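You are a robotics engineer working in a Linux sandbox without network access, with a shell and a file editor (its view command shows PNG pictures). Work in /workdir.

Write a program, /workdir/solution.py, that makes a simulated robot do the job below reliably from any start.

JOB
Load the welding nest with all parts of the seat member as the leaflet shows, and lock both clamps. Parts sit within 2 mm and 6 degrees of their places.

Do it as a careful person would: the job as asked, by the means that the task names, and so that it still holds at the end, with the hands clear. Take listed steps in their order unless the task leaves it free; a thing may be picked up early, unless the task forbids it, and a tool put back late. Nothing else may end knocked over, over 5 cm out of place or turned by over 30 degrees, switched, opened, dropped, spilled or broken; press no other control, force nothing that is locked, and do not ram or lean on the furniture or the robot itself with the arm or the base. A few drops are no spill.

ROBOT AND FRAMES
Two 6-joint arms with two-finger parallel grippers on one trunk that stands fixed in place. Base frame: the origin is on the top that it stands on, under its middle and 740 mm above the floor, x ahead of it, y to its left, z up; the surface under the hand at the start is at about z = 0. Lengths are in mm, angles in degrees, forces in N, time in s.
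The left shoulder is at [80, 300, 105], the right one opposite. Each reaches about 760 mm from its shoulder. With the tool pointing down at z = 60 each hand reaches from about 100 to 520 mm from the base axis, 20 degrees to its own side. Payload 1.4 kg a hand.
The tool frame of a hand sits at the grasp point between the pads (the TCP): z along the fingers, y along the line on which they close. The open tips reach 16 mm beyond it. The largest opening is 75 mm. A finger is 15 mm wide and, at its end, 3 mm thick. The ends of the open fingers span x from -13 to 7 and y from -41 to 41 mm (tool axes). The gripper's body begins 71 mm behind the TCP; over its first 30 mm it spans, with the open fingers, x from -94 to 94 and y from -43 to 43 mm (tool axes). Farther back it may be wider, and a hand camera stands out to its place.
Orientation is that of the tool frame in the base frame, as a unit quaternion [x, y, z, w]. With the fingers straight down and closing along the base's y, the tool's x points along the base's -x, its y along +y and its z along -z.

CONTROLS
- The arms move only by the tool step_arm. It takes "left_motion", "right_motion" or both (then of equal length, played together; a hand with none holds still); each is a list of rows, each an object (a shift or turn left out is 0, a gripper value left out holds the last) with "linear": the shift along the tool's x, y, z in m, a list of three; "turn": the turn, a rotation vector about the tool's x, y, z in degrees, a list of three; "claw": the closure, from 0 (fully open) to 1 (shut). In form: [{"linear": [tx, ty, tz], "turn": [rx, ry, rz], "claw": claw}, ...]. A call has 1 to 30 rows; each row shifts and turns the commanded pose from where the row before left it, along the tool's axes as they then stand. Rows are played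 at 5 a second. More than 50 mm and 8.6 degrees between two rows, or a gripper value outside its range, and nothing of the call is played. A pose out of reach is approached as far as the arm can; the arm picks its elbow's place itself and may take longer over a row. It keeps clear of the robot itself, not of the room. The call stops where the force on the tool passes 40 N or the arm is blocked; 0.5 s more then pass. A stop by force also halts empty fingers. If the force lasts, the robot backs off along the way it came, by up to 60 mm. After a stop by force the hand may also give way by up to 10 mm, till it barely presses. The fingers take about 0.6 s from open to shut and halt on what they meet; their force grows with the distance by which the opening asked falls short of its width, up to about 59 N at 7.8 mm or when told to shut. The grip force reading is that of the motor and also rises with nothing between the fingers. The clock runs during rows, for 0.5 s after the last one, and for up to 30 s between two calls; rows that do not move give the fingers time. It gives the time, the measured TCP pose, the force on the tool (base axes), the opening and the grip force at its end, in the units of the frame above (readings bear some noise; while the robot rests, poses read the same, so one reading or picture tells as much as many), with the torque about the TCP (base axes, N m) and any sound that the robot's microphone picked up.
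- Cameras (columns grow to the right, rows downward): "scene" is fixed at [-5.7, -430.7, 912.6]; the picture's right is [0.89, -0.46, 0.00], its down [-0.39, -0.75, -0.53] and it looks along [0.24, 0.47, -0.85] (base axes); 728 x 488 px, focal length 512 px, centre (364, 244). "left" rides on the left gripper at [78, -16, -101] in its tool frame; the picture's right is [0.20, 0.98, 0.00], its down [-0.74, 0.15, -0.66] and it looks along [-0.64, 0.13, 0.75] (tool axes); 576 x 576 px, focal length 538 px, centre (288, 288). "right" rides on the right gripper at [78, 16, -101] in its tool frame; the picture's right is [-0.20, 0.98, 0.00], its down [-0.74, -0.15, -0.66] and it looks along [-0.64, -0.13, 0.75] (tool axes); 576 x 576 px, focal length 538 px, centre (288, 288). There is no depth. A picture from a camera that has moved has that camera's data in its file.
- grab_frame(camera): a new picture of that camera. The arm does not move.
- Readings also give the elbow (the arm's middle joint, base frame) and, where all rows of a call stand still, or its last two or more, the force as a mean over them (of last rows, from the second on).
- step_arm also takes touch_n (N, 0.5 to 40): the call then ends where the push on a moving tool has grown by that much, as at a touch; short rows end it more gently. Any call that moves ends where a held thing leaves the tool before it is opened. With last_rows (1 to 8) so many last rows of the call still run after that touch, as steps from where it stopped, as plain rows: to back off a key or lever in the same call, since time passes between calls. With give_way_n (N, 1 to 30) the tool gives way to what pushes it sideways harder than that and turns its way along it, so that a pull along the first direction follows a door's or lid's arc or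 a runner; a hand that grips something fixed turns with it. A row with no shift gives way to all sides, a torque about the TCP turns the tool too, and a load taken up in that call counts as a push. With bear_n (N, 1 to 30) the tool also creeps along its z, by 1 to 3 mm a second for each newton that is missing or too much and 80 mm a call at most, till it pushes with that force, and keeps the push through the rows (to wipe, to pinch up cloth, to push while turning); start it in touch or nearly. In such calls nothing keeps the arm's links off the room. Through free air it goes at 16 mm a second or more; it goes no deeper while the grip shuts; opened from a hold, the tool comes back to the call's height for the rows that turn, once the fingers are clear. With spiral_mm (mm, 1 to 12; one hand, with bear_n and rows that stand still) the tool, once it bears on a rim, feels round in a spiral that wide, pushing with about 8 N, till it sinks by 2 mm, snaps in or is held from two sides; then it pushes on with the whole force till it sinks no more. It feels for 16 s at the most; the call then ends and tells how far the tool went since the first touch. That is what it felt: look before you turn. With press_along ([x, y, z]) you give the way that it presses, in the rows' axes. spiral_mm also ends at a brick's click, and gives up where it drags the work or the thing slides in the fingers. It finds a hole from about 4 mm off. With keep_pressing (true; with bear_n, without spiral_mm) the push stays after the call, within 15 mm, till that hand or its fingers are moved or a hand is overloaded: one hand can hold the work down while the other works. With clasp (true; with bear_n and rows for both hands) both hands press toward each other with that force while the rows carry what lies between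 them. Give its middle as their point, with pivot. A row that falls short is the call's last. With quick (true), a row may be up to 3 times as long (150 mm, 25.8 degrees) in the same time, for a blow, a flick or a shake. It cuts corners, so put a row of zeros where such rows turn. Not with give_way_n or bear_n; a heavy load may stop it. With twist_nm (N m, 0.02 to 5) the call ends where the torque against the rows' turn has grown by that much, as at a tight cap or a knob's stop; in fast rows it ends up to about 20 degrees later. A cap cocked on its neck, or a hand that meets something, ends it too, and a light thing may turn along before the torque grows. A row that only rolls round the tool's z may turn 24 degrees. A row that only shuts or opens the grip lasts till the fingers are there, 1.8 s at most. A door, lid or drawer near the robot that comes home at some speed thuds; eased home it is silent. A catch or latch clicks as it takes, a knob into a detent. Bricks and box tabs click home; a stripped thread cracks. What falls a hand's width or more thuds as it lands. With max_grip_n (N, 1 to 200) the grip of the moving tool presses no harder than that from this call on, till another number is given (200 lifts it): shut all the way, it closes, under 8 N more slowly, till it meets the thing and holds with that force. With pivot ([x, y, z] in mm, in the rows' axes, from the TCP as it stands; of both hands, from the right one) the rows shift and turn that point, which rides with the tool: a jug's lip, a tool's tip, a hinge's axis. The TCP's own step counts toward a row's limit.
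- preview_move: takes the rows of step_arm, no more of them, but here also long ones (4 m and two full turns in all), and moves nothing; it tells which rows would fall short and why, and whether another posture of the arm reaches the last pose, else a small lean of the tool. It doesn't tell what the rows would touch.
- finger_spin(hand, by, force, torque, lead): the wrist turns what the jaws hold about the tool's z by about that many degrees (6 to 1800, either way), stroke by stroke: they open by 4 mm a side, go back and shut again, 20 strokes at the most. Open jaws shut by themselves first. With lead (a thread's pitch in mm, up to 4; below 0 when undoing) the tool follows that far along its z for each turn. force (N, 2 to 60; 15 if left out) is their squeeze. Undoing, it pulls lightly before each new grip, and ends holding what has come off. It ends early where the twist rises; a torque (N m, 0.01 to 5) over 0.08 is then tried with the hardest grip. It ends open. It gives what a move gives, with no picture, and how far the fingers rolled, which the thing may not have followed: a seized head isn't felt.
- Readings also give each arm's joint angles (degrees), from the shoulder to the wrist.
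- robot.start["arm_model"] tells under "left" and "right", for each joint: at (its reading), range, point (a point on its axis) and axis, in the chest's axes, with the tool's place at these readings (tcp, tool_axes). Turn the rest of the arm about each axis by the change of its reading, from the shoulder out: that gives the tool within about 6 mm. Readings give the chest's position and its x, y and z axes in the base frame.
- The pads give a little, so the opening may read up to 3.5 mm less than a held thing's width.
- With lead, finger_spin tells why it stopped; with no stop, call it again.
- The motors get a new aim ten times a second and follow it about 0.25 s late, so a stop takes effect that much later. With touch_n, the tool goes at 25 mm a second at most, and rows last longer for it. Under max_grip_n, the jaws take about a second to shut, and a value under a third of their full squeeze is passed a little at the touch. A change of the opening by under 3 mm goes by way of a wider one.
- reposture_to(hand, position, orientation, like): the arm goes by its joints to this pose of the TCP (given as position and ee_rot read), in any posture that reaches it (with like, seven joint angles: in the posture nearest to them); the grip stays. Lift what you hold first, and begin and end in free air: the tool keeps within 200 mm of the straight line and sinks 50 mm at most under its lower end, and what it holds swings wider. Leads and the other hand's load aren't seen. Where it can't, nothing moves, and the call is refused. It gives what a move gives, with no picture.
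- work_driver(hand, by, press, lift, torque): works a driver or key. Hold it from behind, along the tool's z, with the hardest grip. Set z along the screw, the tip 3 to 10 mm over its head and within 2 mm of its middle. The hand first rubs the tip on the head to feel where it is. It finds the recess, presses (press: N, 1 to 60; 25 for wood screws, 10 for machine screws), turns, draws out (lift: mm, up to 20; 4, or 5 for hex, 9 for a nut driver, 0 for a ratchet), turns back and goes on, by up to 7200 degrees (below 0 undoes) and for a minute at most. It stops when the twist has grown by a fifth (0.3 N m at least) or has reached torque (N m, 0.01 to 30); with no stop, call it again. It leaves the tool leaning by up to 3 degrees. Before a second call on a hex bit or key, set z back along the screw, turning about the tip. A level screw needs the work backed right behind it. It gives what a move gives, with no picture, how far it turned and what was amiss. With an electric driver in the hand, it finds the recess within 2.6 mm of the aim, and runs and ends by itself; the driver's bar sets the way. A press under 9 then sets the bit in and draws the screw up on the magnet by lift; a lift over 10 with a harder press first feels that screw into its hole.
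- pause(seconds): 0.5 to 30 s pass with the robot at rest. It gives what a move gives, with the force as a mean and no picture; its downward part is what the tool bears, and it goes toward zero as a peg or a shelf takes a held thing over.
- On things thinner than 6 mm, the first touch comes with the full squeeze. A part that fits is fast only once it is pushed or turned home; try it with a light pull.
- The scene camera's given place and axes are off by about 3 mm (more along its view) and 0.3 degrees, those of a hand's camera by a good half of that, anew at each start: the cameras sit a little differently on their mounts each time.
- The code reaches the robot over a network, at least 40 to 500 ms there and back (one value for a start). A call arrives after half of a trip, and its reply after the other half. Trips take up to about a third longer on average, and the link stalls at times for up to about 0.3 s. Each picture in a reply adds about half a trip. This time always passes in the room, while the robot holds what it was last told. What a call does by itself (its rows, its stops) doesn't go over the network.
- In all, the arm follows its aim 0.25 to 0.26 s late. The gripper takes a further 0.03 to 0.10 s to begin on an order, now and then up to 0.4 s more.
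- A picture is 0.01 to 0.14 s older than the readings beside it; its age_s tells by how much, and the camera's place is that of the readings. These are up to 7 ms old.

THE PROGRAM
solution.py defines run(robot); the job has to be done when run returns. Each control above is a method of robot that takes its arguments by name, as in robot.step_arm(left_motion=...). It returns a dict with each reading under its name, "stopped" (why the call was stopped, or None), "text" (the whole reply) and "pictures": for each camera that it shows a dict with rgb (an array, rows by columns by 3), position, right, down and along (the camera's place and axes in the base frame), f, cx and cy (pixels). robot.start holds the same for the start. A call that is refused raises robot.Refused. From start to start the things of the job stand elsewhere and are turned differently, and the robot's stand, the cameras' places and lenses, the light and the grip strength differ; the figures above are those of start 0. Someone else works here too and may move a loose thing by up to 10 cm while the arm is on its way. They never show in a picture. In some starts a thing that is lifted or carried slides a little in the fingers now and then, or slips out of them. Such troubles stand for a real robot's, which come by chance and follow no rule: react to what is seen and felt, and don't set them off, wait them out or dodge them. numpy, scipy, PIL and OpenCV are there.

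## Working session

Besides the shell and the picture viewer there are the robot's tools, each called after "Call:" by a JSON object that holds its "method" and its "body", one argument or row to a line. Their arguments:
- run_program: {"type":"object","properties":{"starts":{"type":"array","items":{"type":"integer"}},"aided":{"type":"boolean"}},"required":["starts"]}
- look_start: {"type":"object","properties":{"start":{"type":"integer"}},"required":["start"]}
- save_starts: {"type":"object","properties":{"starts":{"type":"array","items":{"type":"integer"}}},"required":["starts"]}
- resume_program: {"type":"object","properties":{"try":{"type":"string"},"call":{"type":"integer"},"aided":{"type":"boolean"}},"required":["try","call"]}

Start 0 reads:
clock: 0.0
left_position: [399.0, 292.2, 115.6]
left_ee_rot: [-0.003, 1.0, -0.012, 0.0]
left_wrist_force: [0.3, 0.4, -0.3]
left_ft_torque: [0.0, 0.0, -0.03]
left_width: 75.0
left_grip_force: 0.0
left_joint angles: [0.6, 24.8, 0.0, 76.4, 78.7, 88.7, 1.0]
left_elbow: [191.0, 299.0, 345.0]
right_position: [399.7, -293.2, 122.8]
right_ee_rot: [0.005, 1.0, 0.009, -0.003]
right_wrist_force: [0.8, 0.1, -0.2]
right_ft_torque: [-0.03, 0.01, -0.02]
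right_width: 75.0
right_grip_force: 0.1
right_joint angles: [0.5, 25.5, 0.0, 73.8, 81.1, 89.0, 1.1]
right_elbow: [194.0, -299.0, 342.9]
chest position: [0.1, -0.0, 105.0]
chest axes: [[1.0, 0.0, 0.0], [0.0, 1.0, 0.0], [0.0, 0.0, 1.0]]
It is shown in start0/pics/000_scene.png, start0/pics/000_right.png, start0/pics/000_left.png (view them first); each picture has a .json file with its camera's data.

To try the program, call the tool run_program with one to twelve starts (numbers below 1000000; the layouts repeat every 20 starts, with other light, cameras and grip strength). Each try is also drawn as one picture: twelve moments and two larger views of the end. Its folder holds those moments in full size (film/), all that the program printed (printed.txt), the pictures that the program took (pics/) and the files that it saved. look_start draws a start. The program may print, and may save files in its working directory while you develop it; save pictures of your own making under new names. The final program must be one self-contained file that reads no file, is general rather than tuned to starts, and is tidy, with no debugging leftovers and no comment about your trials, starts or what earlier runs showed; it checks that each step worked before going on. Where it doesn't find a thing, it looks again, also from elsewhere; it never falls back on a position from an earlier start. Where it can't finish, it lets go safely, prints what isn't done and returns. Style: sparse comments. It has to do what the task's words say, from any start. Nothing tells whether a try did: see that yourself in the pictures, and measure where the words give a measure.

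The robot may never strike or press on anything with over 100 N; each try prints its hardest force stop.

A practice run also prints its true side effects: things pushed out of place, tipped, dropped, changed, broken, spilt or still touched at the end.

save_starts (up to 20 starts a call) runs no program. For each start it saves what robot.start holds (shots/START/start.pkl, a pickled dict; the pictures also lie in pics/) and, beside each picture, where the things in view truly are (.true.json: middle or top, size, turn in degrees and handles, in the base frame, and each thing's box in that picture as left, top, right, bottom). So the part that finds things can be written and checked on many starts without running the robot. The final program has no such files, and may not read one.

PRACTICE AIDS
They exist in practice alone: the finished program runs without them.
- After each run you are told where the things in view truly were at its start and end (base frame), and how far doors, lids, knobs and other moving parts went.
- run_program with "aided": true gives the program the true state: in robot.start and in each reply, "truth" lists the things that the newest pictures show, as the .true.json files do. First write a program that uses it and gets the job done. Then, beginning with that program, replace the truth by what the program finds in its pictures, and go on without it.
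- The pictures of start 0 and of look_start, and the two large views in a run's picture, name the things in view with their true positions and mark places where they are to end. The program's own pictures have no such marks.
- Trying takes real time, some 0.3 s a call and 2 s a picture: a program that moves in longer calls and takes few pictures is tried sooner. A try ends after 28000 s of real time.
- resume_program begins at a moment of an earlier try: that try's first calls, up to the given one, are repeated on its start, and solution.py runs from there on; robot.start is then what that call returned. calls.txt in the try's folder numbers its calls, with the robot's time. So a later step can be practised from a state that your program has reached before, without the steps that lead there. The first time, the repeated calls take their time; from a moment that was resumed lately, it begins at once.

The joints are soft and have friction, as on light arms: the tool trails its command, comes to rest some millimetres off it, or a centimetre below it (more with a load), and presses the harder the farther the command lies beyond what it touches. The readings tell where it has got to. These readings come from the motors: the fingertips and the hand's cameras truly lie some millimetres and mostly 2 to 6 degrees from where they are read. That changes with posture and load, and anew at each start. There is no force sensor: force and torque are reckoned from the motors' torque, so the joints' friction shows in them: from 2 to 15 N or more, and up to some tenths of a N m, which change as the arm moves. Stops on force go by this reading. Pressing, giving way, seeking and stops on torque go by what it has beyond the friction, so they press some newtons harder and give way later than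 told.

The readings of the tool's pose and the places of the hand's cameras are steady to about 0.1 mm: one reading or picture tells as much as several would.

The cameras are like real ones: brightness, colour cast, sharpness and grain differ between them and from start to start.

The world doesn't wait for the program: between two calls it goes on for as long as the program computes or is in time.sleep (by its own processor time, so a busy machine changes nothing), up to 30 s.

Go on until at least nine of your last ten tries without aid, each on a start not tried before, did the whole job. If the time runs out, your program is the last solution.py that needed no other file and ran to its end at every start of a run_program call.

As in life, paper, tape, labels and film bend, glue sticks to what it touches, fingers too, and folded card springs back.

```bash
cd /workdir; ls -laR . | head -50; nproc; free -g; python3 -c "import cv2,scipy,numpy;print(cv2.__version__,scipy.__version__,numpy.__version__)"; for f in start0/pics/*.json; do echo $f; cat $f; echo; done
```

```text
.:
total 16
drwxr-xr-x  4 agent agent 4096 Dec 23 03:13 .
drwxr-xr-x 22 root  root  4096 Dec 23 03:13 ..
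drwxr-xr-x  2 agent agent 4096 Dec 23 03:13 pics
drwxr-xr-x  3 agent agent 4096 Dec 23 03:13 start0

./pics:
total 8
drwxr-xr-x 2 agent agent 4096 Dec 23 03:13 .
drwxr-xr-x 4 agent agent 4096 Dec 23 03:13 ..

./start0:
total 12
drwxr-xr-x 3 agent agent 4096 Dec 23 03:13 .
drwxr-xr-x 4 agent agent 4096 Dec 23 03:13 ..
drwxr-xr-x 2 agent agent 4096 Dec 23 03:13 pics

./start0/pics:
total 1408
drwxr-xr-x 2 agent agent   4096 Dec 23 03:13 .
drwxr-xr-x 3 agent agent   4096 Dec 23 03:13 ..
-rw-r--r-- 1 agent agent    196 Jan  1  1970 000_left.json
-rw-r--r-- 1 agent agent 457020 Jan  1  1970 000_left.png
-rw-r--r-- 1 agent agent    196 Jan  1  1970 000_right.json
-rw-r--r-- 1 agent agent 441355 Jan  1  1970 000_right.png
-rw-r--r-- 1 agent agent    195 Jan  1  1970 000_scene.json
-rw-r--r-- 1 agent agent 517598 Jan  1  1970 000_scene.png
2
               total        used        free      shared  buff/cache   available
Mem:               3           0           3           0           0           3
Swap:              0           0           0
4.12.0 1.16.1 2.3.5
start0/pics/000_left.json
{"position": [322.1, 277.0, 217.2], "right": [-0.2095, 0.9776, -0.0221], "down": [0.7371, 0.1727, 0.6534], "along": [0.6425, 0.1206, -0.7567], "f": 538.2, "cx": 288.0, "cy": 288.0, "age_s": 0.043}
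start0/pics/000_right.json
{"position": [323.1, -278.2, 225.9], "right": [0.214, 0.9767, 0.0161], "down": [0.7409, -0.1731, 0.6489], "along": [0.6366, -0.1269, -0.7607], "f": 538.2, "cx": 288.0, "cy": 288.0, "age_s": 0.026}
start0/pics/000_scene.json
{"position": [-5.7, -430.7, 912.6], "right": [0.8876, -0.4606, 0.0], "down": [-0.3905, -0.7526, -0.5301], "along": [0.2441, 0.4705, -0.8479], "f": 512.5, "cx": 364.0, "cy": 244.0, "age_s": 0.058}
```

View /workdir/start0/pics/000_scene.png

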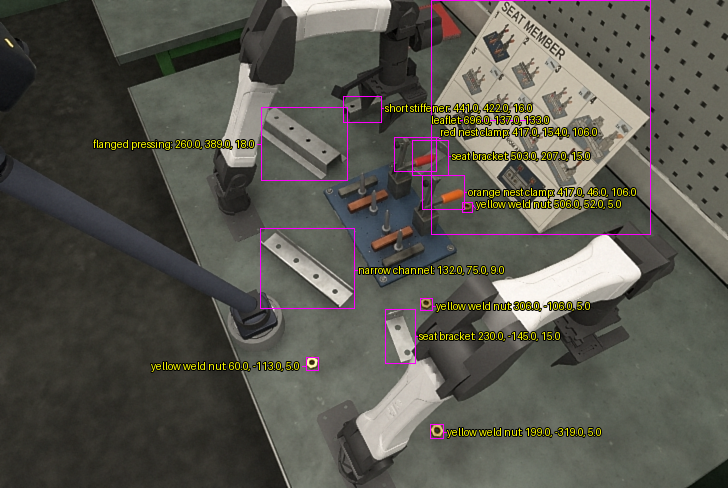

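View /workdir/start0/pics/000_right.png

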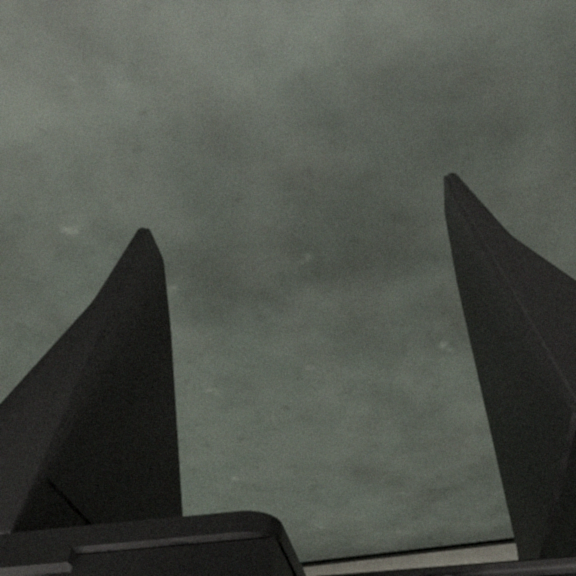

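View /workdir/start0/pics/000_left.png

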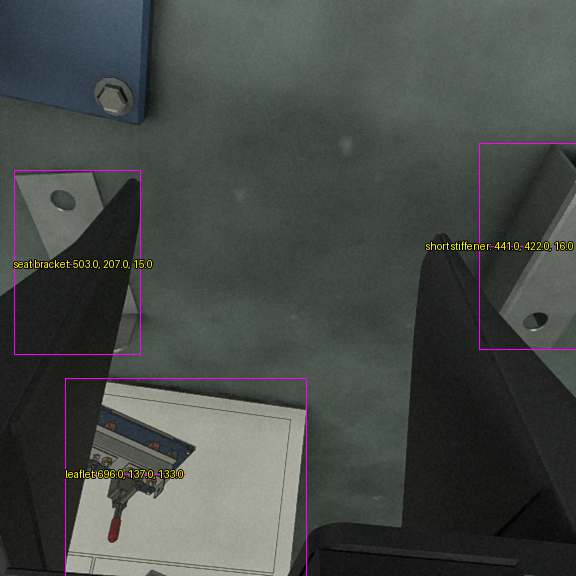

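Call:
{"method": "save_starts", "body": {
  "starts": [0,1,2,3,4,5,6,7,8,9,10,11,12,13,14,15,16,17,18,19]
}}

```text
shots/0: start.pkl, pics/000_scene.true.json, pics/000_right.true.json, pics/000_left.true.json
shots/1: start.pkl, pics/000_scene.true.json, pics/000_right.true.json, pics/000_left.true.json
shots/2: start.pkl, pics/000_scene.true.json, pics/000_right.true.json, pics/000_left.true.json
shots/3: start.pkl, pics/000_scene.true.json, pics/000_right.true.json, pics/000_left.true.json
shots/4: start.pkl, pics/000_scene.true.json, pics/000_right.true.json, pics/000_left.true.json
shots/5: start.pkl, pics/000_scene.true.json, pics/000_right.true.json, pics/000_left.true.json
shots/6: start.pkl, pics/000_scene.true.json, pics/000_right.true.json, pics/000_left.true.json
shots/7: start.pkl, pics/000_scene.true.json, pics/000_right.true.json, pics/000_left.true.json
shots/8: start.pkl, pics/000_scene.true.json, pics/000_right.true.json, pics/000_left.true.json
shots/9: start.pkl, pics/000_scene.true.json, pics/000_right.true.json, pics/000_left.true.json
shots/10: start.pkl, pics/000_scene.true.json, pics/000_right.true.json, pics/000_left.true.json
shots/11: start.pkl, pics/000_scene.true.json, pics/000_right.true.json, pics/000_left.true.json
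shots/12: start.pkl, pics/000_scene.true.json, pics/000_right.true.json, pics/000_left.true.json
shots/13: start.pkl, pics/000_scene.true.json, pics/000_right.true.json, pics/000_left.true.json
shots/14: start.pkl, pics/000_scene.true.json, pics/000_right.true.json, pics/000_left.true.json
shots/15: start.pkl, pics/000_scene.true.json, pics/000_right.true.json, pics/000_left.true.json
shots/16: start.pkl, pics/000_scene.true.json, pics/000_right.true.json, pics/000_left.true.json
shots/17: start.pkl, pics/000_scene.true.json, pics/000_right.true.json, pics/000_left.true.json
shots/18: start.pkl, pics/000_scene.true.json, pics/000_right.true.json, pics/000_left.true.json
shots/19: start.pkl, pics/000_scene.true.json, pics/000_right.true.json, pics/000_left.true.json
```

Call:
{"method": "look_start", "body": {
  "start": 1
}}

```text
clock: 0.0
left_position: [399.2, 293.7, 115.0]
left_ee_rot: [-0.005, 1.0, -0.008, 0.0]
left_wrist_force: [0.4, 0.1, 0.4]
left_ft_torque: [-0.02, -0.01, 0.01]
left_width: 75.1
left_grip_force: 0.2
left_joint angles: [0.5, 24.8, 0.0, 76.5, 78.6, 89.1, 1.1]
left_elbow: [190.9, 299.0, 345.0]
right_position: [400.4, -292.5, 122.7]
right_ee_rot: [0.005, 1.0, 0.009, -0.003]
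right_wrist_force: [0.4, -0.2, -0.5]
right_ft_torque: [-0.03, 0.02, 0.0]
right_width: 75.1
right_grip_force: 0.0
right_joint angles: [0.6, 25.6, 0.0, 73.8, 80.9, 89.0, 1.1]
right_elbow: [194.0, -298.9, 342.8]
chest position: [0.0, -0.1, 105.1]
chest axes: [[1.0, 0.0, 0.0], [0.0, 1.0, 0.0], [0.0, 0.0, 1.0]]
pictures: runs/002_start1/pics/000_scene.png, runs/002_start1/pics/000_right.png, runs/002_start1/pics/000_left.png
```

```bash
cd /workdir; ls shots/0 shots/0/pics; cat shots/0/pics/000_scene.true.json; echo; python3 -c "
import pickle
d=pickle.load(open('shots/0/start.pkl','rb'))
for k,v in d.items():
    if k!='pictures': print(k,':',v)
print({k:{a:(b if a!='rgb' else b.shape) for a,b in v.items()} for k,v in d['pictures'].items()})
"
```

```text
shots/0:
pics
start.pkl

shots/0/pics:
000_left.json
000_left.png
000_left.true.json
000_right.json
000_right.png
000_right.true.json
000_scene.json
000_scene.png
000_scene.true.json
{"time_s": 0.0, "things": [{"name": "narrow channel", "centre": [132.0, 75.0, 9.0], "size": [220.0, 44.0, 18.0], "yaw": -68.0, "tilt": 0, "foot_top_z": [0.0, 18.0], "box": [260, 228, 354, 308]}, {"name": "short stiffener", "centre": [441.0, 422.0, 16.0], "size": [88.0, 34.0, 32.0], "yaw": -177.0, "tilt": 0, "foot_top_z": [0.0, 32.0], "box": [343, 96, 381, 122]}, {"name": "flanged pressing", "centre": [260.0, 389.0, 18.0], "size": [220.0, 86.0, 36.0], "yaw": -70.0, "tilt": 0, "foot_top_z": [0.0, 37.0], "box": [261, 107, 347, 180]}, {"name": "seat bracket", "centre": [503.0, 207.0, 15.0], "size": [88.0, 36.0, 30.0], "yaw": 16.0, "tilt": 0, "foot_top_z": [0.0, 30.0], "box": [412, 140, 448, 175]}, {"name": "seat bracket", "centre": [230.0, -145.0, 15.0], "size": [88.0, 36.0, 30.0], "yaw": 81.0, "tilt": 0, "foot_top_z": [0.0, 30.0], "box": [385, 309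, 415, 363]}, {"name": "yellow weld nut", "centre": [199.0, -319.0, 5.0], "size": [22.0, 19.0, 10.0], "yaw": 26.0, "tilt": 0, "foot_top_z": [0.0, 10.0], "box": [430, 424, 443, 438]}, {"name": "yellow weld nut", "centre": [306.0, -106.0, 5.0], "size": [22.0, 19.0, 10.0], "yaw": 12.0, "tilt": 0, "foot_top_z": [0.0, 10.0], "box": [420, 298, 432, 310]}, {"name": "yellow weld nut", "centre": [506.0, 52.0, 5.0], "size": [22.0, 19.0, 10.0], "yaw": -76.0, "tilt": 0, "foot_top_z": [0.0, 10.0], "box": [462, 202, 472, 212]}, {"name": "yellow weld nut", "centre": [60.0, -113.0, 5.0], "size": [22.0, 19.0, 10.0], "yaw": 172.0, "tilt": 0, "foot_top_z": [0.0, 10.0], "box": [306, 357, 318, 370]}, {"name": "red nest clamp", "centre": [417.0, 154.0, 106.0], "handles": [[451.0, 154.0, 83.0]], "moves": "turns", "axis": [0.0, 1.0, 0.0], "pivot": [387.0, 154.0, 93.0], "now": 98.0, "shut_open": [-3.0, 98.0], "box": [394, 137, 436, 171]}, {"name": "orange nest clamp", "centre": [417.0, 46.0, 106.0], "handles": [[451.0, 46.0, 83.0]], "moves": "turns", "axis": [0.0, 1.0, 0.0], "pivot": [387.0, 46.0, 93.0], "now": 98.0, "shut_open": [-3.0, 98.0], "box": [422, 175, 464, 209]}, {"name": "leaflet", "centre": [696.0, 137.0, 133.0], "size": [420.0, 193.0, 265.0], "yaw": -89.0, "tilt": 0, "foot_top_z": [0.0, 265.0], "box": [431, 0, 650, 234]}]}
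stopped : None
text : clock: 0.0
left_position: [399.0, 292.2, 115.6]
left_ee_rot: [-0.003, 1.0, -0.012, 0.0]
left_wrist_force: [0.3, 0.4, -0.3]
left_ft_torque: [0.0, 0.0, -0.03]
left_width: 75.0
left_grip_force: 0.0
left_joint angles: [0.6, 24.8, 0.0, 76.4, 78.7, 88.7, 1.0]
left_elbow: [191.0, 299.0, 345.0]
right_position: [399.7, -293.2, 122.8]
right_ee_rot: [0.005, 1.0, 0.009, -0.003]
right_wrist_force: [0.8, 0.1, -0.2]
right_ft_torque: [-0.03, 0.01, -0.02]
right_width: 75.0
right_grip_force: 0.1
right_joint angles: [0.5, 25.5, 0.0, 73.8, 81.1, 89.0, 1.1]
right_elbow: [194.0, -299.0, 342.9]
chest position: [0.1, -0.0, 105.0]
chest axes: [[1.0, 0.0, 0.0], [0.0, 1.0, 0.0], [0.0, 0.0, 1.0]]
clock : 0.0
left_position : [399.0, 292.2, 115.6]
left_ee_rot : [-0.003, 1.0, -0.012, 0.0]
left_wrist_force : [0.3, 0.4, -0.3]
left_ft_torque : [0.0, 0.0, -0.03]
left_width : 75.0
left_grip_force : 0.0
left_joint angles : [0.6, 24.8, 0.0, 76.4, 78.7, 88.7, 1.0]
left_elbow : [191.0, 299.0, 345.0]
right_position : [399.7, -293.2, 122.8]
right_ee_rot : [0.005, 1.0, 0.009, -0.003]
right_wrist_force : [0.8, 0.1, -0.2]
right_ft_torque : [-0.03, 0.01, -0.02]
right_width : 75.0
right_grip_force : 0.1
right_joint angles : [0.5, 25.5, 0.0, 73.8, 81.1, 89.0, 1.1]
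right_elbow : [194.0, -299.0, 342.9]
chest position : [0.1, -0.0, 105.0]
chest axes : [[1.0, 0.0, 0.0], [0.0, 1.0, 0.0], [0.0, 0.0, 1.0]]
arm_model : {'left': {'at': [0.6, 24.81, 0.0, 76.4, 78.73, 88.72, 1.01], 'range': [[-148.0, 173.0], [-88.0, 118.0], [0.0, 0.0], [2.0, 175.0], [-88.0, 88.0], [2.0, 178.0], [-118.0, 118.0]], 'point': [[60.0, 300.0, -40.9], [80.0, 299.8, 0.0], [80.0, 299.8, 0.0], [190.8, 298.6, 239.7], [442.8, 296.0, 250.8], [482.3, 295.6, 176.9], [442.9, 295.2, 141.6]], 'axis': [[0.0, 0.0, -1.0], [0.0104, 0.9999, 0.0], [0.0, 0.0, 0.0], [0.0104, 0.9999, 0.0], [0.0104, 0.9999, 0.0], [0.9999, -0.0104, 0.001], [-0.0007, 0.0223, 0.9998]], 'slides': [False, False, False, False, False, False, False], 'tcp': [399.0, 292.0, 10.6], 'tool_axes': [[-1.0, -0.0072, -0.0006], [-0.0072, 0.9997, -0.0223], [0.0007, -0.0223, -0.9998]]}, 'right': {'at': [0.49, 25.53, 0.0, 73.79, 81.06, 88.99, 1.11], 'range': [[-148.0, 173.0], [-88.0, 118.0], [0.0, 0.0], [2.0, 175.0], [-88.0, 88.0], [2.0, 178.0], [-118.0, 118.0]], 'point': [[60.0, -300.0, -40.9], [80.0, -299.8, 0.0], [80.0, -299.8, 0.0], [193.8, -298.8, 238.3], [445.3, -296.7, 257.8], [484.3, -296.4, 183.5], [444.5, -296.1, 148.5]], 'axis': [[0.0, 0.0, 1.0], [-0.0086, 1.0, 0.0], [0.0, 0.0, 0.0], [-0.0086, 1.0, 0.0], [-0.0086, 1.0, 0.0], [-0.9999, -0.0086, 0.0066], [-0.0067, 0.0177, -0.9998]], 'slides': [False, False, False, False, False, False, False], 'tcp': [399.6, -293.3, 17.8], 'tool_axes': [[-0.9999, 0.0108, 0.0069], [0.011, 0.9998, 0.0176], [-0.0067, 0.0177, -0.9998]]}}
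{'scene': {'position': array([  -5.7, -430.7,  912.6]), 'right': array([ 0.8876, -0.4606,  0.    ]), 'down': array([-0.3905, -0.7526, -0.5301]), 'along': array([ 0.2441,  0.4705, -0.8479]), 'f': 512.5, 'cx': 364.0, 'cy': 244.0, 'age_s': 0.058, 'rgb': (488, 728, 3)}, 'right': {'position': array([ 323.1, -278.2,  225.9]), 'right': array([0.214 , 0.9767, 0.0161]), 'down': array([ 0.7409, -0.1731,  0.6489]), 'along': array([ 0.6366, -0.1269, -0.7607]), 'f': 538.2, 'cx': 288.0, 'cy': 288.0, 'age_s': 0.026, 'rgb': (576, 576, 3)}, 'left': {'position': array([322.1, 277. , 217.2]), 'right': array([-0.2095,  0.9776, -0.0221]), 'down': array([0.7371, 0.1727, 0.6534]), 'along': array([ 0.6425,  0.1206, -0.7567]), 'f': 538.2, 'cx': 288.0, 'cy': 288.0, 'age_s': 0.043, 'rgb': (576, 576, 3)}}
```

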